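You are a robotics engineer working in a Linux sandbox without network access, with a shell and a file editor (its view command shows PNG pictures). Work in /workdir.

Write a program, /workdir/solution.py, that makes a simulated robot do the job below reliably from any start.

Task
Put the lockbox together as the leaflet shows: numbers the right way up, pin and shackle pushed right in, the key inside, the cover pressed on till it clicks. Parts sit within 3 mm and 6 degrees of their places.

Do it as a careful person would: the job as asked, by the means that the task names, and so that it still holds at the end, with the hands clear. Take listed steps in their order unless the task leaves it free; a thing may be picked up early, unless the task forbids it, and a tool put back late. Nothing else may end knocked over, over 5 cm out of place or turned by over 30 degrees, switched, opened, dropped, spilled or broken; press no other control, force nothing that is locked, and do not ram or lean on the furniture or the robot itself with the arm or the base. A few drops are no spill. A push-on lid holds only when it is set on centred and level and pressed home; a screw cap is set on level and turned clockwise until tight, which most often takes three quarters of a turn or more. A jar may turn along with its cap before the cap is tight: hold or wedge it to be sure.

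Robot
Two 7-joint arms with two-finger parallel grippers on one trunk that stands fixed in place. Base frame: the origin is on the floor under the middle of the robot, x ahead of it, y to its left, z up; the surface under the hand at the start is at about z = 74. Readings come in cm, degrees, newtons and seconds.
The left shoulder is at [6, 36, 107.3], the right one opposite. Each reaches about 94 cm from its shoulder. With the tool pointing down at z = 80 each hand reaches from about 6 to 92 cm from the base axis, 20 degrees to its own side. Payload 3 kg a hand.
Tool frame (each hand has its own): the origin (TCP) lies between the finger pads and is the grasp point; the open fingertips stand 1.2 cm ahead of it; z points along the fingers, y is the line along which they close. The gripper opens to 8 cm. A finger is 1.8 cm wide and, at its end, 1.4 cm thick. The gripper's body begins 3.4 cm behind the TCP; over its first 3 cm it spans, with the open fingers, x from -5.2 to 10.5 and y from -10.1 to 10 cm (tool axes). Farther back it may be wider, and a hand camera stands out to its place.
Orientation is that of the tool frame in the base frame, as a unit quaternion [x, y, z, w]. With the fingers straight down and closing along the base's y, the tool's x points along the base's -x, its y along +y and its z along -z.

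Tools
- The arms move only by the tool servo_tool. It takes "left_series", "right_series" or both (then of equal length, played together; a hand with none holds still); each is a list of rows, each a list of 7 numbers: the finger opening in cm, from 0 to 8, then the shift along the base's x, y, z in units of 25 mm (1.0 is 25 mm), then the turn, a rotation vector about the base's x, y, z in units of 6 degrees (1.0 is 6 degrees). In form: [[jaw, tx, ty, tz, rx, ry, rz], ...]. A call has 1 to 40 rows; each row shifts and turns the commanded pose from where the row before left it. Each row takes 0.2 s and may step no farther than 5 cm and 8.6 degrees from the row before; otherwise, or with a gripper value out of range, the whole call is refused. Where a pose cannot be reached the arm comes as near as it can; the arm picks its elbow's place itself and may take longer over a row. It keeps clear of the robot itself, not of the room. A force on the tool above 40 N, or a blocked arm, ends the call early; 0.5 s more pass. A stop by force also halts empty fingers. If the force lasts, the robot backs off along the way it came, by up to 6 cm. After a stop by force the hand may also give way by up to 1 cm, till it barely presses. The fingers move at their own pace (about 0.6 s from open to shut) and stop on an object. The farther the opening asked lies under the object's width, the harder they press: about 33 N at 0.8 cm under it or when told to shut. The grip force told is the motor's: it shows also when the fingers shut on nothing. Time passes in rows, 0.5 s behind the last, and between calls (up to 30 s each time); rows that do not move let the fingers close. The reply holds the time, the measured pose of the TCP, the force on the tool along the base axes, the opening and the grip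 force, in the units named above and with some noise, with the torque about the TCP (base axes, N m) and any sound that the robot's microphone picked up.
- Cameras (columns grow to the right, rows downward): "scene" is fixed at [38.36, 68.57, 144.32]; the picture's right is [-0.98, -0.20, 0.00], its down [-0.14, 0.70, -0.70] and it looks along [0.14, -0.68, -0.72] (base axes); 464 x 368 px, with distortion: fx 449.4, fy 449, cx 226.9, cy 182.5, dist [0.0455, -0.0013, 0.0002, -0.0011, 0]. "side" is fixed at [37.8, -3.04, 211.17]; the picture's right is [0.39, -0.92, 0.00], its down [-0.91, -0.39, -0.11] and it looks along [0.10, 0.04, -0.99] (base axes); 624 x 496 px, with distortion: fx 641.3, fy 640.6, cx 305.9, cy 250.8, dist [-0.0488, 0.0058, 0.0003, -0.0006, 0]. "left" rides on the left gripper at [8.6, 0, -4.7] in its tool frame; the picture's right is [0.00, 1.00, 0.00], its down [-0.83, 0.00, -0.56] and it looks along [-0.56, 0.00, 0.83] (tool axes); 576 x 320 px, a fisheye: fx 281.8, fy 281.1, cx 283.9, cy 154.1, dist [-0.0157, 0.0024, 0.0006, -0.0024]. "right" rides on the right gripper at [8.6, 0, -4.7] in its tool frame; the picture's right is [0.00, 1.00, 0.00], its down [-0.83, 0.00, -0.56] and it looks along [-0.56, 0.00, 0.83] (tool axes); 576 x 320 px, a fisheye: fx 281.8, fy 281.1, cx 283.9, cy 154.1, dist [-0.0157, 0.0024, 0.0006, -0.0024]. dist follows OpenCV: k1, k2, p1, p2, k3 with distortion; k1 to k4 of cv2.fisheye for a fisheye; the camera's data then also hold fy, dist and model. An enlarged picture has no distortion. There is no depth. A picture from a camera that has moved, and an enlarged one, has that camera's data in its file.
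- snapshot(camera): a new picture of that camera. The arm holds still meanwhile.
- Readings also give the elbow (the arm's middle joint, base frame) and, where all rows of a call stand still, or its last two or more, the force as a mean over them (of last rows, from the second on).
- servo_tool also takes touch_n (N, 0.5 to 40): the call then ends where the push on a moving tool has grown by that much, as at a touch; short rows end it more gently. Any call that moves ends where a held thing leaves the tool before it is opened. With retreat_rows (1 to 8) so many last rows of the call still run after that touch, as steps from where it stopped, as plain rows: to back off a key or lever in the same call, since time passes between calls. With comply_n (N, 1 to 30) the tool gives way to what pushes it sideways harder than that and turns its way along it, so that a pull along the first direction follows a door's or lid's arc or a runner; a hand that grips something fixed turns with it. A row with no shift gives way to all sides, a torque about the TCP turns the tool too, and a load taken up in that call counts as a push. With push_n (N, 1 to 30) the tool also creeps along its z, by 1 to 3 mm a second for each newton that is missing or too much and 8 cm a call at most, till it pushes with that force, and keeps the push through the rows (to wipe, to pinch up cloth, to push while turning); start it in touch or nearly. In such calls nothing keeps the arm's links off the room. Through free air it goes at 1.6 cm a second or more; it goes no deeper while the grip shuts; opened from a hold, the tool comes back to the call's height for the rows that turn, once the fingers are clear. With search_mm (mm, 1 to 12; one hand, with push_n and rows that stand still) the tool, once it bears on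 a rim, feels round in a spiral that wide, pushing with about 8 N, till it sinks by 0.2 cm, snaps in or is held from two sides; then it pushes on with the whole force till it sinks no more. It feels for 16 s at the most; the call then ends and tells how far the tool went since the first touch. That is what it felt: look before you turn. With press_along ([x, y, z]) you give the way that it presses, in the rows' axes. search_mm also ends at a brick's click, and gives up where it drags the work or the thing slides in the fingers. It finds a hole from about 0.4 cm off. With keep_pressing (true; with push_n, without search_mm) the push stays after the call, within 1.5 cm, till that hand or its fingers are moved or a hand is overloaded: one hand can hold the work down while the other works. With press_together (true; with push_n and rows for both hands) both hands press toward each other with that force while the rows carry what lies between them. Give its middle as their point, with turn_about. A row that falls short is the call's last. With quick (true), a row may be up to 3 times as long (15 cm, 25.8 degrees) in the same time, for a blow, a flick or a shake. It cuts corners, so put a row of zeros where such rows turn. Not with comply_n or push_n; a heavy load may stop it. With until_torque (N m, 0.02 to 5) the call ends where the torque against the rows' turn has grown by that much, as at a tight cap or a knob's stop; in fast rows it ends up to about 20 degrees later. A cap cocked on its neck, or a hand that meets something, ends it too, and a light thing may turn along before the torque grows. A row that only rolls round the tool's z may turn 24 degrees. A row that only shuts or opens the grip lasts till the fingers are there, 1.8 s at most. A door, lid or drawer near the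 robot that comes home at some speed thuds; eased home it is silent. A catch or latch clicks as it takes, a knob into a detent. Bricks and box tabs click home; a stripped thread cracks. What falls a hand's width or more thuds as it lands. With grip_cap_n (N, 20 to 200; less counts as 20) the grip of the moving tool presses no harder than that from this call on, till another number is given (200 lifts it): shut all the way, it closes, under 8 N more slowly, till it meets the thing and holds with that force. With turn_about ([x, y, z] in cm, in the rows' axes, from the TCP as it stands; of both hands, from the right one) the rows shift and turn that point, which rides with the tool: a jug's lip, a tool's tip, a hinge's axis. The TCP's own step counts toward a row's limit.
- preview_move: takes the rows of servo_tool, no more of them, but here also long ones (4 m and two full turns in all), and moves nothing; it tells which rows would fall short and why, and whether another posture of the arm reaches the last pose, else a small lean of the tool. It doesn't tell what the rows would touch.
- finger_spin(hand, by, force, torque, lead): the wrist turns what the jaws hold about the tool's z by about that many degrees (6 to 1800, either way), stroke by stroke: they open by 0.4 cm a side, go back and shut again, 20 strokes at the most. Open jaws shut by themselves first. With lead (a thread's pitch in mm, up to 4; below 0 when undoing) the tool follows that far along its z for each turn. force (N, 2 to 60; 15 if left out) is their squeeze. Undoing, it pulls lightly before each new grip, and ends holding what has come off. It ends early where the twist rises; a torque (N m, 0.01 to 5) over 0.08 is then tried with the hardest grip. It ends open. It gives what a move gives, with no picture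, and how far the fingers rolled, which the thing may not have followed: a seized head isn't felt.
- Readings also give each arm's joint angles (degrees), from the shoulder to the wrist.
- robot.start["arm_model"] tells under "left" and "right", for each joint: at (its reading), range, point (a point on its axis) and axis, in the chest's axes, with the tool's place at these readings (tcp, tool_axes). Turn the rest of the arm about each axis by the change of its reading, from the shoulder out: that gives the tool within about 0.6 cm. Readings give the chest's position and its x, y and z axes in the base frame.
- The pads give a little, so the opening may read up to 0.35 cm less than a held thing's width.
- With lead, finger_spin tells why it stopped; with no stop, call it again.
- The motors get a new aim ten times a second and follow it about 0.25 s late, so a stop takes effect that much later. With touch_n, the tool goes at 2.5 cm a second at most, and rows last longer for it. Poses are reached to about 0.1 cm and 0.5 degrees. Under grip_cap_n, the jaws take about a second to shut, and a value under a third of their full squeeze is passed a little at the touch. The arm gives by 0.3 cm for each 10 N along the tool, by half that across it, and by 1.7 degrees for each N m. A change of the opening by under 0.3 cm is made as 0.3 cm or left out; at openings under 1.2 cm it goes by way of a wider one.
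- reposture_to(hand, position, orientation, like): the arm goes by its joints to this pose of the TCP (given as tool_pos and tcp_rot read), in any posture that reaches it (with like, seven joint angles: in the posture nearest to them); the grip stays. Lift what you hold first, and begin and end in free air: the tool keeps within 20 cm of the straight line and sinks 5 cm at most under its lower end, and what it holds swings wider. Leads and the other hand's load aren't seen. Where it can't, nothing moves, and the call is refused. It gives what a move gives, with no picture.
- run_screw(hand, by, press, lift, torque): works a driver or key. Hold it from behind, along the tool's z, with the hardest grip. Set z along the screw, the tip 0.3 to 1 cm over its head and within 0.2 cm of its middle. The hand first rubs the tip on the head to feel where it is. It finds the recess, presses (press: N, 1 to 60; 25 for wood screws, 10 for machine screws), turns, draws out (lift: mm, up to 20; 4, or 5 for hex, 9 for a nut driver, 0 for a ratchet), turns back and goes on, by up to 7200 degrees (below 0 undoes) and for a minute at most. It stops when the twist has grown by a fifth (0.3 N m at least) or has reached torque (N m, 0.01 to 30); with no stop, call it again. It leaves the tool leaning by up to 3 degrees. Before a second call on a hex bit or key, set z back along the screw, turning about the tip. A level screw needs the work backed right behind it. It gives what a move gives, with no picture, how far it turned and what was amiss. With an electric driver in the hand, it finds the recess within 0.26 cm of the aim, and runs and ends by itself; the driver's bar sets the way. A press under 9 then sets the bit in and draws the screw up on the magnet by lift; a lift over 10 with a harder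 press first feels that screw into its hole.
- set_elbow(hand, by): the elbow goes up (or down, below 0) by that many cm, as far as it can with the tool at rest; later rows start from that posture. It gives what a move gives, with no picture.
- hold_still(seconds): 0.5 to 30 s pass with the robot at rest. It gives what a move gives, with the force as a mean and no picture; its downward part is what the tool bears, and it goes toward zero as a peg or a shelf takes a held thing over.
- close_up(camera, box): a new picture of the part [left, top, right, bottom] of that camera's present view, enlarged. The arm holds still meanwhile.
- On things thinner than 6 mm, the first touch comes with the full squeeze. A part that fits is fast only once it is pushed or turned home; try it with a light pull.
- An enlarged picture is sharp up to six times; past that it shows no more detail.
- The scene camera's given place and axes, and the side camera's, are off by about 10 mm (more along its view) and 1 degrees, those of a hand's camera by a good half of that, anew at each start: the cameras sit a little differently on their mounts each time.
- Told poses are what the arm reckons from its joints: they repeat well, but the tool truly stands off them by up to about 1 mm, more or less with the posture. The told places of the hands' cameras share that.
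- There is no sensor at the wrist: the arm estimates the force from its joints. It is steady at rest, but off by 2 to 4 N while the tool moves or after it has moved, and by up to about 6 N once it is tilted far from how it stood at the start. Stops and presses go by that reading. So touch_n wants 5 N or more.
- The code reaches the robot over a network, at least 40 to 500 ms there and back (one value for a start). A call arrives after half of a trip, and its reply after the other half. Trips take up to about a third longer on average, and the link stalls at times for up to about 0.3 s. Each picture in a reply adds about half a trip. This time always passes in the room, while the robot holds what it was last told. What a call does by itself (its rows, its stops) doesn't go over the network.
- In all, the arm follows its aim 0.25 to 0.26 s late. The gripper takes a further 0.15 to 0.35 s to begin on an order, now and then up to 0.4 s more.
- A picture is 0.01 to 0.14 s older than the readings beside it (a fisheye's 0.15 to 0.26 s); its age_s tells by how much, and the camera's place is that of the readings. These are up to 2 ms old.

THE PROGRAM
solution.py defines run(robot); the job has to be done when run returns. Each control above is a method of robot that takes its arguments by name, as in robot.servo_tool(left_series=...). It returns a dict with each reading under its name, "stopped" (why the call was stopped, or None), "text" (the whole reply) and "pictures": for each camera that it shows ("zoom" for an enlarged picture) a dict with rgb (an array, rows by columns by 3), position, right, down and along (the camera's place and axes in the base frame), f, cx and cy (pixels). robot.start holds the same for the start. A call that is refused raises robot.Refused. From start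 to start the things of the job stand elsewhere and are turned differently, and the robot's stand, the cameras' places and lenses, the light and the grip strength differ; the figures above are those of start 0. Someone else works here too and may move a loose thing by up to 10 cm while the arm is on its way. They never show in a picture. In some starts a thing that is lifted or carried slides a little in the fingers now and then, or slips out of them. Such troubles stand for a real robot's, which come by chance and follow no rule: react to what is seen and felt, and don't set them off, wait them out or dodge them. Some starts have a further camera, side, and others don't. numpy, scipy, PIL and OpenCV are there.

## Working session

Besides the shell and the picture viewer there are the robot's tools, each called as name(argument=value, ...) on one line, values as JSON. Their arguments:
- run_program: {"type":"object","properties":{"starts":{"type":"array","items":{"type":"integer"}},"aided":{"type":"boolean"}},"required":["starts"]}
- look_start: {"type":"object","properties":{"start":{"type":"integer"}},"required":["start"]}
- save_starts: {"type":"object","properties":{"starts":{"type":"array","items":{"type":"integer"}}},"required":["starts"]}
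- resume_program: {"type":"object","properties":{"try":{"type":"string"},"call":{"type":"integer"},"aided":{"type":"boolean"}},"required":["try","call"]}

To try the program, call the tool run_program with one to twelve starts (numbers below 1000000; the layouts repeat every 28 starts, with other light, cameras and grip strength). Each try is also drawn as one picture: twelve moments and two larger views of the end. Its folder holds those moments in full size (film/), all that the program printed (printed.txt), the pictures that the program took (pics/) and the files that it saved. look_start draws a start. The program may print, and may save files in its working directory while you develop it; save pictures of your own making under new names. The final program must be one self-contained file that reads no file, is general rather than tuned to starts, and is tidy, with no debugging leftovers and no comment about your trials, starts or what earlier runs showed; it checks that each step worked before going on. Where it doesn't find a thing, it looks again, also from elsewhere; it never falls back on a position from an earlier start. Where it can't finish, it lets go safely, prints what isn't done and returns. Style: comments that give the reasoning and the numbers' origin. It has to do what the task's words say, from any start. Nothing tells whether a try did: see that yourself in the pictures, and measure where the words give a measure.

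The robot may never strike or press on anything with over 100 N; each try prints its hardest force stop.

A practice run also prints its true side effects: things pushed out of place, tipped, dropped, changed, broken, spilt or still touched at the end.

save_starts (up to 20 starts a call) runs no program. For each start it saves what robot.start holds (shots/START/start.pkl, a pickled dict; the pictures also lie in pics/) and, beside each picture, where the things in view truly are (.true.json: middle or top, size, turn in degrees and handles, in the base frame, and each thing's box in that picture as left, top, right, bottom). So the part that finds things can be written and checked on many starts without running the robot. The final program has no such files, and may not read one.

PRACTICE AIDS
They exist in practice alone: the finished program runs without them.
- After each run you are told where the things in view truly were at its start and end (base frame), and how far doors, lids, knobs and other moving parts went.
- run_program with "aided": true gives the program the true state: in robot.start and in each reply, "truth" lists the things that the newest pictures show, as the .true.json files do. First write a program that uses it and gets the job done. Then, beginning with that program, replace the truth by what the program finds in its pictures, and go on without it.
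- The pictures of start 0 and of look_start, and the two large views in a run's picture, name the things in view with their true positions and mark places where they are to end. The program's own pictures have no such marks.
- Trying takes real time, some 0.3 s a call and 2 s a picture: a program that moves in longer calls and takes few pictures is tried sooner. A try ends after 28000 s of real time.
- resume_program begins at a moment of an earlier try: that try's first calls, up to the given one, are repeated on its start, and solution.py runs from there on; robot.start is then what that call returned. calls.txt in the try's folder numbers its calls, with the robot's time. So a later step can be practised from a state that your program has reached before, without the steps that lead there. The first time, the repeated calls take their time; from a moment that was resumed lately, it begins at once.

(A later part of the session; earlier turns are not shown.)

```bash
cd /workdir; cat src/30_parts.py src/40_arm.py
```

```text
# ---------------------------------------------------------------------------
# The parts' shapes (cm), measured in enlarged pictures. In the finished box all their frames
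# lie as the case's does: x toward the pin's head, y toward the shackle, z up.
# ---------------------------------------------------------------------------

@dataclass(frozen=True, eq=False)
class Part:
    name: str
    edges: object  # eye -> Edges, both in the part's frame
    channel: str  # the picture in which it is dark
    low: tuple  # two corners of the box round it
    high: tuple
    seen: float = 0.45  # least share of its edges that a close look has to find


AXLE = np.array([0.0, 0.2, -0.89])  # on the line of the pin; the case's origin is the middle of its top
CRADLES = (-1.8, 0.0, 1.8)
LEAFLET_SLOPE = 60.0
LEG = 2.21  # the shackle's legs and their holes lie this far from the middle


# The case's side walls, and the walls across it round key pocket, wheel compartment and slot.
WALLS = [*(((x0, -7.2, -3.8), (x1, 7.2, 0)) for x0, x1 in ((-3.9, -3.29), (3.29, 3.9))),
         *(((-3.9, y0, -3.8), (3.9, y1, 0)) for y0, y1 in ((-7.2, -6.7), (-3.51, -3.0), (3.4, 3.93), (5.2, 7.2)))]


def case_edges(eye):
    """The outline (without the feet), and the rims of key pocket, wheel compartment and slot."""
    return join(box_outline((-3.9, -7.2, -3.63), (3.9, 7.2, 0), eye), opening(-3.2, 3.2, -6.7, -3.51, 0),
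                opening(-3.29, 3.29, -3.0, 3.4, 0), opening(-3.29, 3.29, 3.93, 5.2, 0))


def wheel_edges(eye):
    """The white band's borders, and the black faces' outlines."""
    near = np.sign(eye[0])
    found = []
    for side in (1, -1):
        border = ring(side * 0.49, 1.595, 60)
        # Seen at a flat angle, the band hides the far black face and meets the background itself.
        black = (side == near) | (facing(border, eye) > 0.5)
        found.append(select(border._replace(inward=black[:, None] * side * X), facing(border, eye) > 0.2))
    front, back = ring(near * 0.595, 1.545, 60), ring(-near * 0.595, 1.545, 60)
    axial = abs(unit(eye)[0])
    if axial > 0.1:
        found.append(select(front, facing(front, eye) < (0.25 if axial > 0.6 else -0.15)))
    return join(*found, select(back, facing(back, eye) > 0.5))


def pin_edges(eye):
    found = [rod_outline(np.linspace(-4.0, 2.3, 25)[:, None] * X, X, 0.233, eye),
             rod_outline(np.linspace(3.2, 4.35, 8)[:, None] * X, X, 0.62, eye),
             Edges(np.tile(-4.48 * X, (3, 1)), np.tile(unit(np.cross(X, eye)), (3, 1)), np.tile(X, (3, 1)))]
    for x, side in ((3.07, -1), (4.54, 1)):
        rim = ring(x, 0.62, 32)
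        outline = facing(rim, eye) * np.sign(side * (x - eye[0])) > 0.2
        found.append(select(rim._replace(inward=rim.inward * 0 - side * X), outline))
    return join(*found)


def bent_rod(radius, eye, dark=1.0):
    """The shackle's bow, and its legs down to their necks."""
    angle = np.radians(np.linspace(10, 170, 24))[:, None]
    out = np.cos(angle) * X + np.sin(angle) * Y
    legs = [rod_outline(x * X + np.linspace(-3.4, 1.4, 20)[:, None] * Y, Y, radius, eye, dark) for x in (LEG, -LEG)]
    return join(rod_outline(1.54 * Y + LEG * out, np.cross(Z, out), radius, eye, dark), *legs)


def shackle_edges(eye):
    """The rod, with the neck and the knob at each of its ends."""
    found = [bent_rod(0.39, eye)]
    for x in (LEG, -LEG):
        found.append(rod_outline(x * X + np.linspace(-4.1, -3.87, 3)[:, None] * Y, Y, 0.25, eye))
        knob = np.array([x, -4.36, 0])
        sight = unit(eye - knob)
        ahead = unit(sight * sight[1] - Y)
        angle = np.radians(np.linspace(-90, 90, 13))[:, None]
        out = np.cos(angle) * ahead + np.sin(angle) * np.cross(ahead, sight)
        found.append(Edges(knob + 0.39 * out, np.cross(sight, out), -out))
    return join(*found)


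def gleam_edges(eye, half_width=0.17):
    """The bright line along the top of the shackle, and the bright spots on its knobs."""
    spot = placed(turn(Y, 90), ring(0, half_width, 10))
    knobs = [placed(shift(x, -4.36, 0), spot._replace(inward=-spot.inward)) for x in (LEG, -LEG)]
    return placed(shift(0, 0, 0.1), join(bent_rod(half_width, eye, -1.0), *knobs))


def lying_shackle_edges(eye):
    """Steel mirrors what it lies on and has its shadow beside it: either side of its outline may be the darker."""
    outline = shackle_edges(eye)
    return join(outline._replace(inward=0 * outline.inward), gleam_edges(eye, 0.25))


def leg_edges(eye):
    outline = shackle_edges(eye)
    return select(outline, outline.points[:, 1] < 1.6)


def key_edges(eye):
    """The red head, a square with round corners and 0.86 cm high under its bevels, and the blade."""
    found = []
    for quarter in range(4):
        side = join(line((1.26, -0.65, 0), (1.26, 0.65, 0), -X, 0.15),
                    placed(shift(0.65, 0.65, 0) @ turn(Y, -90), select(ring(0, 0.61, 16), slice(13, 16))))
        found.append(placed(shift(-1.56, 0, 0) @ turn(Z, 90 * quarter), side))
    head = join(*found)
    head = select(head, (head.points[:, 0] < -0.4) | (abs(head.points[:, 1]) > 0.5))
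    head = head._replace(points=head.points - 0.43 * np.sign(facing(head, eye))[:, None] * Z)
    return join(head, line((0.3, -0.45, 0), (2.3, -0.45, 0), Y, 0.12), line((0.3, 0.35, 0), (2.3, 0.35, 0), -Y))


def letter_edges(eye):
    """The straight strokes of the word KEYS on the cover."""
    return join(*(line((*a, 0.35), (*b, 0.35), inward, 0.11) for a, b, inward in (
        ((-2.14, -5.82), (-2.14, -4.65), -X), ((-0.96, -5.82), (-0.96, -4.65), -X),
        ((-0.96, -5.82), (-0.04, -5.82), -Y), ((-0.96, -4.65), (-0.04, -4.65), Y),
        ((0.44, -5.82), (0.44, -5.35), -X), ((0.75, -5.82), (0.75, -5.35), X))))


def cover_edges(eye):
    """The plate, its letters and its three windows."""
    top = 0.35
    found = [box_outline((-3.89, -7.2, 0), (3.89, 7.2, top), eye), letter_edges(eye)]
    for x in CRADLES:
        # Of a window's wall that the eye sees, it is the lower edge that stands out.
        for side in (1, -1):
            wall = x + side * 0.76
            z = top * (side * (eye[0] - wall) > 0)
            found.append(line((wall, -1.34, z), (wall, 1.73, z), side * X))
        z = top * (eye[1] > 1.73)
        found.append(line((x - 0.76, 1.73, z), (x + 0.76, 1.73, z), Y))
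    return join(*found)


def leaflet_edges(eye):
    """The leaflet's lower edge and its three darkest drawings; the origin is under the middle of that edge."""
    found = [line((-21, 0.5, 0), (21, 0.5, 0), -Y, 1.5)]
    for drawing in (((-19.5, 18.6), (-12.1, 16.4), (-10.6, 19.1), (-10.6, 20.6), (-17.3, 22.6), (-19.6, 20)),
                    ((0.6, 6.5), (6.5, 4.9), (7.9, 7.3), (7.8, 9), (2.6, 10.3), (0.6, 8.4)),
                    ((10.5, 5.6), (16.9, 5.6), (16.9, 9.1), (10.5, 9.1))):
        outline = np.c_[drawing, np.zeros(len(drawing))]
        found += [line(a, b, np.cross(Z, b - a), 0.8) for a, b in zip(outline, np.roll(outline, -1, 0))]
    return placed(turn(X, LEAFLET_SLOPE), join(*found))


CASE = Part("case", case_edges, "slate", (-3.9, -7.2, -3.8), (3.9, 7.2, 0))
WHEEL = Part("wheel", wheel_edges, "grey", (-0.6, -1.55, -1.55), (0.6, 1.55, 1.55))
PIN = Part("pin", pin_edges, "brass", (-4.55, -0.65, -0.65), (4.55, 0.65, 0.65))
SHACKLE = Part("shackle", shackle_edges, "grey", (-2.65, -4.75, -0.4), (2.65, 4.15, 0.4))
KEY = Part("key", key_edges, "warm", (-2.8, -1.3, -0.5), (2.8, 1.3, 0.5))
COVER = Part("cover", cover_edges, "slate", (-3.9, -7.2, -1.5), (3.9, 7.2, 1.55))
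LEAFLET = Part("leaflet", leaflet_edges, "grey", (-21, 0, 0), (21, 19.5, 26.5))


def corners(T, low, high, margin=0.0):
    ends = np.array([np.subtract(low, margin), np.add(high, margin)])
    return carry(T, [ends[index, range(3)] for index in np.ndindex(2, 2, 2)])


def pad_edges(width):
    """The black finger pads' edges on the camera's side, in the tool's frame."""
    found = []
    for side in (1, -1):
        def corner(x, y, z):
            return x, side * (width / 2 + y), z
        found += [line(corner(0.93, 0.2, 0.957), corner(0.93, 0.935, 0.957), -Z, 0.06),
                  line(corner(0.93, 0.935, 0.957), corner(0.93, 0.935, -0.595), -side * Y, 0.1),
                  line(corner(0.93, 0.805, -0.595), corner(-0.76, 0.805, -0.595), -side * Y, 0.1),
                  line(corner(-0.76, 0.805, -0.595), corner(-0.76, 0.2, -0.595), X, 0.06)]
    return lambda eye: join(*found)


TIP = 1.24  # the fingertips touch things this far ahead of the TCP
# The hand's body, its camera, the box at its back and the wrist, in the tool's frame.
HAND_BOXES = (((-3.1, -10.1, -10), (3.1, 10.1, -3.4)), ((3, -1.6, -9), (10.6, 1.6, -4.4)),
              ((-5.3, -3, -8.2), (-3, 3, -4.6)), ((-4.6, -4.6, -22), (4.6, 4.6, -10)))


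def finger_boxes(width):
    """Both fingers at an opening: 1.8 by 1.45 cm at the end, and thicker toward the hand."""
    return [((-half, min(ys), back), (half, max(ys), front))
            for half, thick, back, front in ((0.9, 1.45, -0.6, TIP), (1.0, 2.0, -1.8, -0.6), (1.1, 2.7, -3.4, -1.8))
            for ys in (np.array([width / 2, width / 2 + thick]) * side for side in (1, -1))]


def skin(boxes, spacing):
    """Points all over the faces of some boxes."""
    points = []
    for low, high in boxes:
        axes = [np.linspace(a, b, 2 + int((b - a) / spacing)) for a, b in zip(low, high)]
        for k in range(3):
            faces = axes[:k] + [axes[k][[0, -1]]] + axes[k + 1:]
            points.append(np.stack(np.meshgrid(*faces), -1).reshape(-1, 3))
    return np.concatenate(points)


HAND_POINTS = skin(HAND_BOXES, 1.4)


@functools.cache
def finger_points(width):
    return skin(finger_boxes(width), 0.6)


# ---------------------------------------------------------------------------
# One arm and its camera
# ---------------------------------------------------------------------------

DOWN = turn(Y, 180)  # fingers down, closing along the base's y, camera on the robot's side
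ROW_CM, ROW_DEGREES, MOST_ROWS = 2.5, 6.0, 40  # units and length of a servo_tool call


class Trouble(Exception):
    """A step did not go as it should."""


class NoWay(Trouble):
    """A hand can't get to a pose; it has not moved."""


def hand_pose(place, yaw, pitch=0.0):
    """Fingers down, turned by yaw; a positive pitch leans the wrist away from the camera's side."""
    return pose(place) @ turn(Z, yaw) @ turn(Y, pitch) @ DOWN


def lean_and_yaw(T):
    """Splits a tool's orientation into a lean from the vertical and a turn about it."""
    axis = np.cross(-Z, T[:3, 2])
    lean = unit(axis) * math.degrees(math.atan2(np.linalg.norm(axis), -T[2, 2]))
    return lean, yaw_of(turn(lean, -1) @ T @ DOWN)


class Arm:
    def __init__(self, robot, name):
        self.robot, self.name = robot, name
        self.side = 1 if name == "left" else -1
        start = robot.start
        self.shoulder = np.add(start["chest position"], start["arm_model"][name]["point"][0])
        self.lens = start["pictures"][name]
        self.read(start)
        # The camera's pose on the tool: at first as it is told, which is some millimetres off.
        u, _, vt = np.linalg.svd(np.array([self.lens[axis] for axis in ("right", "down", "along")]).T)
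        self.mount = self.told_mount = inverse(self.T) @ pose(self.lens["position"], u @ vt)
        self.calibration = 0.0  # the score of the fit that gave the mount
        self.jaw = float(np.clip(self.width, 0, 8))
        self.clicked = False  # whether catches were heard to snap while it moved
        self.standby = hand_pose((33, 46 * self.side, 104), 0)  # beside the work, out of the other arm's way

    def read(self, reply):
        mine = {key[len(self.name) + 1:]: v for key, v in reply.items() if key.startswith(self.name + "_")}
        self.T = pose(mine["tool_pos"], Rotation.from_quat(mine["tcp_rot"]).as_matrix())
        self.width, self.force, self.joints = mine["width"], np.array(mine["force"]), mine["joint angles"]
        self.reply = reply

    # --- moving

    def wind(self, T):
        """About where the last joint stands at a pose; it goes from -119 to 209 on this scale."""
        x, y = T[:2, 3] - self.shoulder[:2]
        return (self.side * (math.degrees(math.atan2(y, x)) - lean_and_yaw(T)[1]) + 135) % 360 - 135

    def stretch(self, T):
        """Distance from the shoulder to the wrist, which lies 21 cm behind the TCP and 8.8 cm aside."""
        flange = T[:3, 3] - 21 * T[:3, 2] - self.shoulder
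        return np.linalg.norm(flange - 8.8 * unit(flange - T[:3, 2] * (flange @ T[:3, 2])))

    def comfortable(self, T):
        # Upper arm and forearm are 71.9 cm long together.
        return -107 < self.wind(T) < 197 and 24 < self.stretch(T) < 70.5

    def path(self, A, B, step):
        """Poses along the straight way from A to B, turning the way that the last joint allows."""
        (lean_a, yaw_a), (lean_b, yaw_b) = lean_and_yaw(A), lean_and_yaw(B)
        rough = self.side * (self.wind(A) - self.wind(B))
        spin = (yaw_b - yaw_a - rough + 180) % 360 - 180 + rough
        count = max(1, math.ceil(gap(A, B)[0] / step),
                    math.ceil((abs(spin) + np.linalg.norm(lean_b - lean_a)) / min(8.0, 4 * step)))
        return [pose(A[:3, 3] + s * (B[:3, 3] - A[:3, 3])) @ turn(lean_a + s * (lean_b - lean_a))
                @ turn(Z, yaw_a + s * spin) @ DOWN for s in np.arange(1, count + 1) / count]

    def through(self, goals, step):
        poses = [self.T]
        for goal in goals:
            poses += self.path(poses[-1], goal, step)
        return poses

    def rows(self, poses):
        return [[self.jaw, *((B[:3, 3] - A[:3, 3]) / ROW_CM).tolist(),
                 *(rotation_vector(B @ inverse(A)) / ROW_DEGREES).tolist()]
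                for A, B in zip(poses, poses[1:])]

    def reaches(self, *goals):
        """Whether the robot expects to get through these poses, the other arm standing as it does."""
        poses = self.through(goals, 4.0)
        poses = poses[:-1:math.ceil(len(poses) / (MOST_ROWS - 1))] + poses[-1:]
        try:
            return "fall short" not in self.robot.preview_move(**{self.name + "_series": self.rows(poses)})["text"]
        except self.robot.Refused:
            return False

    def send(self, rows, **options):
        """Runs the rows and tells why they were stopped, if they were."""
        for first in range(0, len(rows), MOST_ROWS):
            series = {self.name + "_series": rows[first:first + MOST_ROWS]}
            self.read(self.robot.servo_tool(**series, **options))
            self.clicked |= "snap" in self.reply["text"]
            if self.lost():
                raise Trouble(f"the {self.name} hand has lost what it held")
            if self.reply["stopped"]:
                break
        return self.reply["stopped"]

    def lost(self):
        return "left the tool" in (self.reply.get("stopped") or "")

    def move(self, *goals, step=4.0, **options):
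        # The still row at the end lets the arm catch up before it is read.
        return self.send(self.rows(self.through(goals, step) + [goals[-1]]), **options)

    def go(self, *goals, step=4.0):
        """Moves through free air and ends exactly at the last goal."""
        stopped = self.move(*goals, step=step)
        for _ in range(2):
            distance, angle = gap(self.T, goals[-1])
            if stopped or (distance < 0.05 and angle < 0.3):
                break
            stopped = self.move(goals[-1], step=min(step, 1.0))
        if stopped or gap(self.T, goals[-1])[0] > 0.5:
            raise Trouble(f"the {self.name} hand didn't get where it was sent ({stopped or 'out of reach'})")

    def twist(self):
        """Straight moves wind the first and the third joint up against each other, a little more each time."""
        return abs(self.joints[2])

    def unwind(self):
        self.read(self.robot.reposture_to(
            hand=self.name, position=self.standby[:3, 3].tolist(), like=[0, -45, 0, 160, 0, 60, 0],
            orientation=Rotation.from_matrix(self.standby[:3, :3]).as_quat().tolist()))

    def set_jaw(self, width, **options):
        self.jaw = float(width)
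        self.send(self.rows([self.T] * 3), **options)

    # --- looking

    def fingers(self):
        return [(self.T, *box) for box in finger_boxes(self.width)]

    def look(self, points):
        """An enlarged picture that shows these points, as far as the camera sees them."""
        seen = carry(inverse(self.T @ self.mount), points)
        off_axis = np.arctan2(np.linalg.norm(seen[:, :2], axis=1), seen[:, 2])
        pixels = unit(seen[:, :2]) * off_axis[:, None] * self.lens["f"] + (self.lens["cx"], self.lens["cy"])
        size = np.array(self.lens["rgb"].shape[1::-1])
        # An enlargement is sharp up to six times, so a smaller box gains nothing.
        half = np.clip(np.ptp(pixels, axis=0) / 2, size[0] / 12, 170)
        half = np.minimum(half, size / 2)
        middle = np.clip((pixels.min(0) + pixels.max(0)) / 2, half, size - half)
        return self.look_in(np.r_[middle - half, middle + half])

    def look_in(self, box):
        reply = self.robot.close_up(camera=self.name, box=[int(v) for v in box])
        return View(reply["pictures"]["zoom"], self.T, self.mount)

    def calibrate(self):
        """Finds the camera's true place in the hand from the finger pads, seen at two openings."""
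        views, models = [], []
        for width in (8.0, 2.5):
            self.set_jaw(width)
            for side in (1, -1):
                view = self.look(corners(self.T @ shift(0, side * (width / 2 + 0.6), 0), -np.ones(3), np.ones(3), 0.7))
                view.camera = self.told_mount
                views.append(view)
                models.append(pad_edges(self.width))
        rough = search(models, np.eye(4), views, grid((1.8, 0.15), (1.5, 0.15), (1.8, 0.15), 0, 0, 0), blur=0.12).T
        pads = fit(models, rough, views, (1, 1, 1, 0.6, 0.6, 0.6), reach=0.15)
        pads = fit(models, pads.T, views, (1, 1, 1, 0.6, 0.6, 0.6), reach=0.05, prior=rough)
        if pads.score > self.calibration:
            self.mount, self.calibration = inverse(pads.T) @ self.told_mount, pads.score

    def aimed(self, target, distance, yaw, pitch=0.0):
        """The tool's pose that has the target in the middle of the picture."""
        T = hand_pose((0, 0, 0), yaw, pitch)
        return pose(target - carry(T @ self.mount, Z * distance)) @ T
```

```bash
cd /workdir; cat src/50_find.py
```

```text
# ---------------------------------------------------------------------------
# Finding and measuring the parts
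# ---------------------------------------------------------------------------

# How far a pixel differs from the table in a channel, in logarithms. Each limit lies about midway
# between the material and its nearest rival: shadow, the table, wood, and wood again.
TINTS = {"dark": ("slate", -0.42), "wood": ("steel", 0.22), "brass": ("brass", -0.48), "red": ("red", -0.5)}


@dataclass(frozen=True, eq=False)
class Rest:
    """A way for a part to lie, and how to look for it."""
    part: Part
    lift: np.ndarray  # its pose over the spot of the table under its origin; None if it rests on the case
    tint: str
    anchor: tuple  # this point of the part lies...
    near: float  # ...within so many cm of the tint (if negative: so far inside it)
    step: float  # between the places that are tried
    turn: float  # between the yaws that are tried; no edge is then missed by much over half a step
    propped: bool = False  # on a piece of wood
    guise: Part = None  # what is seen of the part from afar, if not its outline


def lying(part):
    """A part as it looks from close by while no hand holds it."""
    return replace(SHACKLE, edges=lying_shackle_edges, seen=0.33) if part is SHACKLE else part


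CASE_STANDING = Rest(CASE, shift(0, 0, 3.82), "dark", (0, 0, 0), -2.0, 0.5, 5)
COVER_LYING = Rest(COVER, shift(0, 0, 1.5), "dark", (0, 0, 0.35), -2.0, 0.6, 6)
COVER_ON_BLOCK = replace(COVER_LYING, lift=shift(0, 0, 2.0), propped=True)
WHEEL_STANDING = Rest(WHEEL, shift(0, 0, 1.55), "dark", (0, 0, 0), 1.0, 0.25, 12)
WHEEL_FLAT = Rest(WHEEL, shift(0, 0, 0.6) @ turn(Y, -90), "dark", (0.6, 0, 0), -0.9, 0.2, 360)
PIN_LYING = Rest(PIN, shift(0, 0, 0.43) @ turn(Y, -3.3), "brass", (3.8, 0, 0), 0.3, 0.25, 3)
PIN_IN_GROOVE = replace(PIN_LYING, lift=shift(0, 0, 1.5), propped=True)
# From afar, steel shows on the table only by its gleam, and on wood by its colour.
SHACKLE_LYING = Rest(SHACKLE, shift(0, 0, 0.39), "gleam", (LEG, -1, 0), 0.1, 0.25, 4,
                     guise=replace(SHACKLE, edges=gleam_edges))
SHACKLE_ON_BLOCK = Rest(SHACKLE, shift(0, 0, 2.2), "wood", (0, -1, -0.4), -1.0, 0.3, 5, propped=True,
                        guise=replace(SHACKLE, channel="steel", edges=leg_edges))
KEY_LYING = Rest(KEY, shift(0, 0, 0.5), "red", (-1.56, 0, 0.4), -0.5, 0.2, 8)

# In the order of search: what is found first is not mistaken for something else later.
RESTS = {COVER: [COVER_ON_BLOCK], KEY: [KEY_LYING], PIN: [PIN_LYING, PIN_IN_GROOVE],
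         SHACKLE: [SHACKLE_LYING, SHACKLE_ON_BLOCK], WHEEL: [WHEEL_STANDING, WHEEL_FLAT]}
ON_TABLE = {rest.part: rest for rest in
            (CASE_STANDING, WHEEL_STANDING, PIN_LYING, SHACKLE_LYING, KEY_LYING, COVER_LYING)}
ON_CASE = {part: replace(ON_TABLE[part], lift=None) for part in (PIN, SHACKLE, COVER)}

FLAT = (1, 1, 0.03, 0.05, 0.05, 8)  # spreads for a part that may only slide and turn on a level face


def level_grid(xs, ys, z):
    return np.stack(np.broadcast_arrays(np.asarray(xs, float)[:, None], np.asarray(ys, float)[None], z), -1)


def silhouette(view, T, low, high, margin=0.0):
    """The pixels that a posed box covers."""
    mask = np.zeros(view.rgb.shape[:2], np.uint8)
    pixels = np.clip(view.project(corners(T, low, high, margin)), -5000, 5000)
    return cv2.fillConvexPoly(mask, cv2.convexHull(pixels.astype(np.int32)), 1) > 0


def mounted(model, T):
    """A model as it is seen from a frame in which it has the pose T."""
    return lambda eye: placed(T, model(carry(inverse(T), eye)))


def sweep(part, view, T, yaws, offsets, blur, screens, pivot=(0, 0, 0)):
    """Poses and merits of the part, turned from T about an upright axis through its pivot, and slid."""
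    poses, merit = [], []
    for yaw in yaws:
        turned = pose(carry(T, pivot)) @ turn(Z, yaw) @ pose(-carry(T, pivot)) @ T
        moves = np.tile(np.eye(4), (len(offsets), 1, 1))
        moves[:, :3, 3] = offsets @ turned[:3, :3]
        poses.append(turned @ moves)
        merit.append(merits(part.edges, turned, [view], moves, part.channel, blur, screens))
    return np.concatenate(poses), np.concatenate(merit)


def refine(part, T, view, spread, screens=(), frame=None):
    """Fits a part that is known to within 3 mm. The spreads hold in the given frame, by default its own."""
    frame = T if frame is None else frame
    model = mounted(part.edges, inverse(frame) @ T)
    found = fit(model, frame, [view], spread, part.channel, 0.25, screens)
    found = fit(model, found.T, [view], spread, part.channel, 0.08, screens, prior=frame)
    return Fit(found.T @ inverse(frame) @ T, found.score)


def contrast(part, T, view, screens):
    """How strong the part's edges are in the picture, up to 1."""
    return merits(part.edges, T, [view], np.eye(4)[None], part.channel, 0.08, screens)[0]


def measure(part, T, view, radius, angle, screens=()):
    """A part that has slid up to radius cm and turned up to angle degrees from T."""
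    steps = np.arange(-radius, radius + 0.01, 0.15)
    yaw_step = math.degrees(0.25 / np.linalg.norm(part.high[:2]))
    yaws = np.linspace(-angle, angle, 2 * math.ceil(angle / yaw_step) + 1)
    poses, merit = sweep(part, view, T, yaws, level_grid(steps, steps, 0.0).reshape(-1, 3), 0.12, screens)
    T = poses[merit.argmax()]
    # The case is large enough for its size in the picture to tell its height better than the table does.
    return refine(part, T, view, (1, 1, 0.2, *FLAT[3:]) if part is CASE else FLAT, screens, pose(T[:3, 3]))


def measure_cover(T, views, screens=()):
    """The cover may lean on something, by up to about 25 degrees."""
    for moves, blur in ((grid((0.6, 0.3), (0.6, 0.3), (0.9, 0.3), (27, 3), (24, 4), (6, 3)), 0.3),
                        (grid((0.3, 0.15), (0.45, 0.15), (0.3, 0.15), (3, 1.5), (3, 1.5), (2, 1)), 0.12)):
        T = search(COVER.edges, T, views, moves, COVER.channel, blur, screens).T
    return fit(COVER.edges, T, views, (1, 1, 1, 9, 9, 9), COVER.channel, 0.25, screens)


def measure_held(part, T, view, screens):
    """Between the pads a part can slide along the tool's x and z and turn about its y; the shackle's
    legs can also slide each by itself, while a wheel hardly turns. Of two like fits the smaller slide is believed."""
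    held, roll = inverse(view.tool) @ T, part is SHACKLE

    def doubt(moves):
        return 0.1 * np.linalg.norm((moves - np.eye(4)) * (2, 2, 2, 1), axis=(-2, -1))

    moves = grid((0.8, 0.08), 0, (1, 0.1), (6 * roll, 2), (3 if part is WHEEL else 12, 1), 0)
    merit = merits(mounted(part.edges, held), view.tool, [view], moves, part.channel, 0.07, screens) - doubt(moves)
    fits = [refine(part, frame @ held, view, (0.2, 0.1, 0.2, 0.5 + 2 * roll, 2, 1.5), screens, frame)
            for frame in (view.tool, view.tool @ moves[merit.argmax()])]
    return max(fits, key=lambda found: found.score - doubt(inverse(view.tool) @ found.T @ inverse(held)))


def measure_slide(part, T, view, way, distances, screens):
    """A part that has gone one of these distances along a way."""
    moves = np.array([pose(distance * way @ T[:3, :3]) for distance in distances])
    T = search(part.edges, T, [view], moves, part.channel, 0.08, screens).T
    return Fit(T, fit(part.edges, T, [view], (0.05, 0.05, 0.05, 0.1, 0.1, 0.3), part.channel, 0.1, screens).score)


class Overview:
    """A view from well above the table, with its pixels sorted by material."""

    def __init__(self, view, table):
        self.view, self.table = view, table
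        self.hand = [(view.tool, *box) for box in finger_boxes(8.0)]
        self.usable = ~np.any([silhouette(view, *finger, 0.35) for finger in self.hand], 0)
        self.untaken = self.usable.copy()  # the pixels that no thing has been found in yet
        # Most of the work area is bare table, so the median there is the table's colour.
        pixels = view.project(level_grid(range(36, 80), range(-40, 40), table))
        u, v = pixels[view.holds(pixels)].astype(int).T
        self.tints = {}
        for tint, (channel, limit) in TINTS.items():
            image = view.channel(channel)
            self.tints[tint] = (image - np.median(image[v, u])) / limit > 1
        self.tints["dark"] &= ~self.tints["wood"]
        # A line up to 0.8 cm wide that is brighter than both its sides.
        width = 2 * round(0.4 * view.f / (view.eye[2] - table)) + 1
        bright = cv2.morphologyEx(view.channel("grey"), cv2.MORPH_TOPHAT, np.ones((width, width))) > 0.15
        labels, _ = ndimage.label(bright)
        self.tints["gleam"] = bright & (np.bincount(labels.ravel())[labels] > 0.5 * width ** 2)

    def at(self, mask, points):
        """A mask's values at points in the room; False outside the usable picture."""
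        pixels = self.view.project(points)
        inside = self.view.holds(pixels)
        u, v = np.moveaxis(np.where(inside[..., None], np.rint(pixels), 0).astype(int), -1, 0)
        return inside & (mask & self.usable)[v, u]

    def spots(self, rest):
        """Groups of places where a rest's anchor may be."""
        level = self.table + carry(rest.lift, rest.anchor)[2]
        near = rest.near * self.view.f / (self.view.eye[2] - level)
        mask = self.tints[rest.tint] & self.untaken
        if near < 0:
            # Windows, letters and the shackle's legs leave holes in a tint.
            mask = cv2.morphologyEx(np.uint8(mask), cv2.MORPH_CLOSE, np.ones((2 * int(-0.6 * near) + 1,) * 2))
            mask = ndimage.distance_transform_edt(ndimage.binary_fill_holes(mask)) > -near
        elif mask.any():
            mask = ndimage.distance_transform_edt(~mask) <= near
        labels, count = ndimage.label(mask)
        for label in range(1, count + 1):
            places = self.view.on_level(np.argwhere(labels == label)[:, ::-1], level)
            places = places[unit(self.view.eye - places)[:, 2] > 0.7]  # seen within 45 degrees of the vertical
            places = np.unique(np.rint(places[:, :2] / rest.step), axis=0) * rest.step
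            if len(places):
                yield np.c_[places, np.full(len(places), level)]

    def candidates(self, rest):
        """Fits of a part, scored by how strong and how complete its edges are."""
        part = rest.guise or rest.part
        for places in self.spots(rest):
            middle = places.mean(0)
            poses, merit = sweep(part, self.view, pose(middle - carry(rest.lift, rest.anchor)) @ rest.lift,
                                 np.arange(0, 180 if rest is WHEEL_STANDING else 360, rest.turn), places - middle,
                                 0.7 * rest.step, self.hand, rest.anchor)
            # Wheels may stand close together, in one group.
            for _ in range(3 if part is WHEEL else 1):
                if merit.max() > 0.2:
                    T = poses[merit.argmax()]
                    # Blurred, the case looks much the same either way round.
                    for yaw in (0, 180) if part is CASE else (0,):
                        found = refine(part, T @ turn(Z, yaw), self.view, FLAT, self.hand, pose(T[:3, 3]))
                        yield Fit(found.T, contrast(part, found.T, self.view, self.hand) * (0.5 + 0.5 * found.score))
                    merit[np.linalg.norm(poses[:, :3, 3] - T[:3, 3], axis=1) < 1.5] = -1


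def find_leaflet(view, table):
    """It faces the robot from the far side of the work area."""
    T = shift(82, 0, table) @ turn(Z, -90)
    rough = search(LEAFLET.edges, T, [view], grid((32, 1), (22, 1), 0, 0, 0, (24, 4)), blur=0.8)
    return search(LEAFLET.edges, rough.T, [view], grid((1.2, 0.3), (1.2, 0.3), 0, 0, 0, (4, 1)), blur=0.3)


def find_near_edge(view, table):
    """The table's edge on the robot's side, as a pose whose x points onto the table."""
    T = shift(28, view.eye[1], table)
    moves = grid((16, 0.25), 0, 0, 0, 0, (10, 1))
    merit = merits(lambda eye: line((0, -22, 0), (0, 22, 0), -X, 0.5), T, [view], moves, blur=0.3)
    # The robot's own base has straight edges too, but they lie nearer.
    clear = merit > 0.5 * merit.max()
    farthest = clear & (moves[:, 0, 3] > moves[clear, 0, 3].max() - 2)
    return T @ moves[np.where(farthest, merit, -1).argmax()]


# The digits 0 to 9 as one stroke each, in hundredths of a cm to the right and down from their middles.
DIGITS = (((-11, -27), (11, -27), (11, 27), (-11, 27), (-11, -27)),
          ((-7, -20), (3, -27), (3, 28)),
          ((-11, -16), (-11, -27), (11, -27), (11, -10), (-11, 17), (-11, 27), (11, 27)),
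          ((-11, -16), (-11, -27), (11, -27), (11, -2), (0, -2), (11, -2), (11, 27), (-11, 27), (-11, 15)),
          ((6, 27), (6, -27), (-12, 13), (12, 13)),
          ((11, -27), (-9, -27), (-11, -4), (11, -7), (11, 27), (-11, 27), (-11, 16)),
          ((-11, -5), (11, -5), (11, 27), (-11, 27), (-11, -27), (11, -27), (11, -19)),
          ((-11, -27), (11, -27), (-4, 27)),
          ((11, -2), (11, -27), (-11, -27), (-11, -2), (11, -2), (11, 27), (-11, 27), (-11, -2)),
          ((11, 5), (-11, 5), (-11, -27), (11, -27), (11, 27), (-11, 27), (-11, 19)))


def digit_strip():
    """The ink on a wheel's band (10 cm round), with a row for each degree."""
    canvas = np.zeros((1000, 58), np.uint8)
    strokes = [np.int32(stroke) + (29, 50 + 100 * digit) for digit, stroke in enumerate(DIGITS)]
    cv2.polylines(canvas, strokes, False, 255, 10)
    return cv2.GaussianBlur(cv2.resize(np.float32(canvas), (21, 360), interpolation=cv2.INTER_AREA), (0, 0), 1.0)


def digits_upright(view, W):
    """Above 0 if the digits of the wheel at W stand upright toward its y; the size tells how clearly."""
    eye = carry(inverse(W), view.eye)
    angle = math.atan2(-eye[1], eye[2]) + np.radians(np.arange(-66, 67))[:, None]
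    x = np.radians(np.arange(-13, 14)) * 1.595
    band = np.stack(np.broadcast_arrays(x, -1.595 * np.sin(angle), 1.595 * np.cos(angle)), -1)
    grey = np.nan_to_num(view.sample(view.channel("grey"), view.project(carry(W, band))))
    # Each row is compared with its own white, as the band darkens round the wheel.
    ink = np.float32(1 - np.exp(grey - grey.max(1, keepdims=True)))
    strip = np.tile(digit_strip(), (2, 1))
    misfits = [1 - max(cv2.matchTemplate(strip, seen[:, k:k + 21].copy(), cv2.TM_CCOEFF_NORMED).max()
                       for k in range(7)) for seen in (ink, ink[::-1, ::-1])]
    return math.log(misfits[1] / misfits[0])
```

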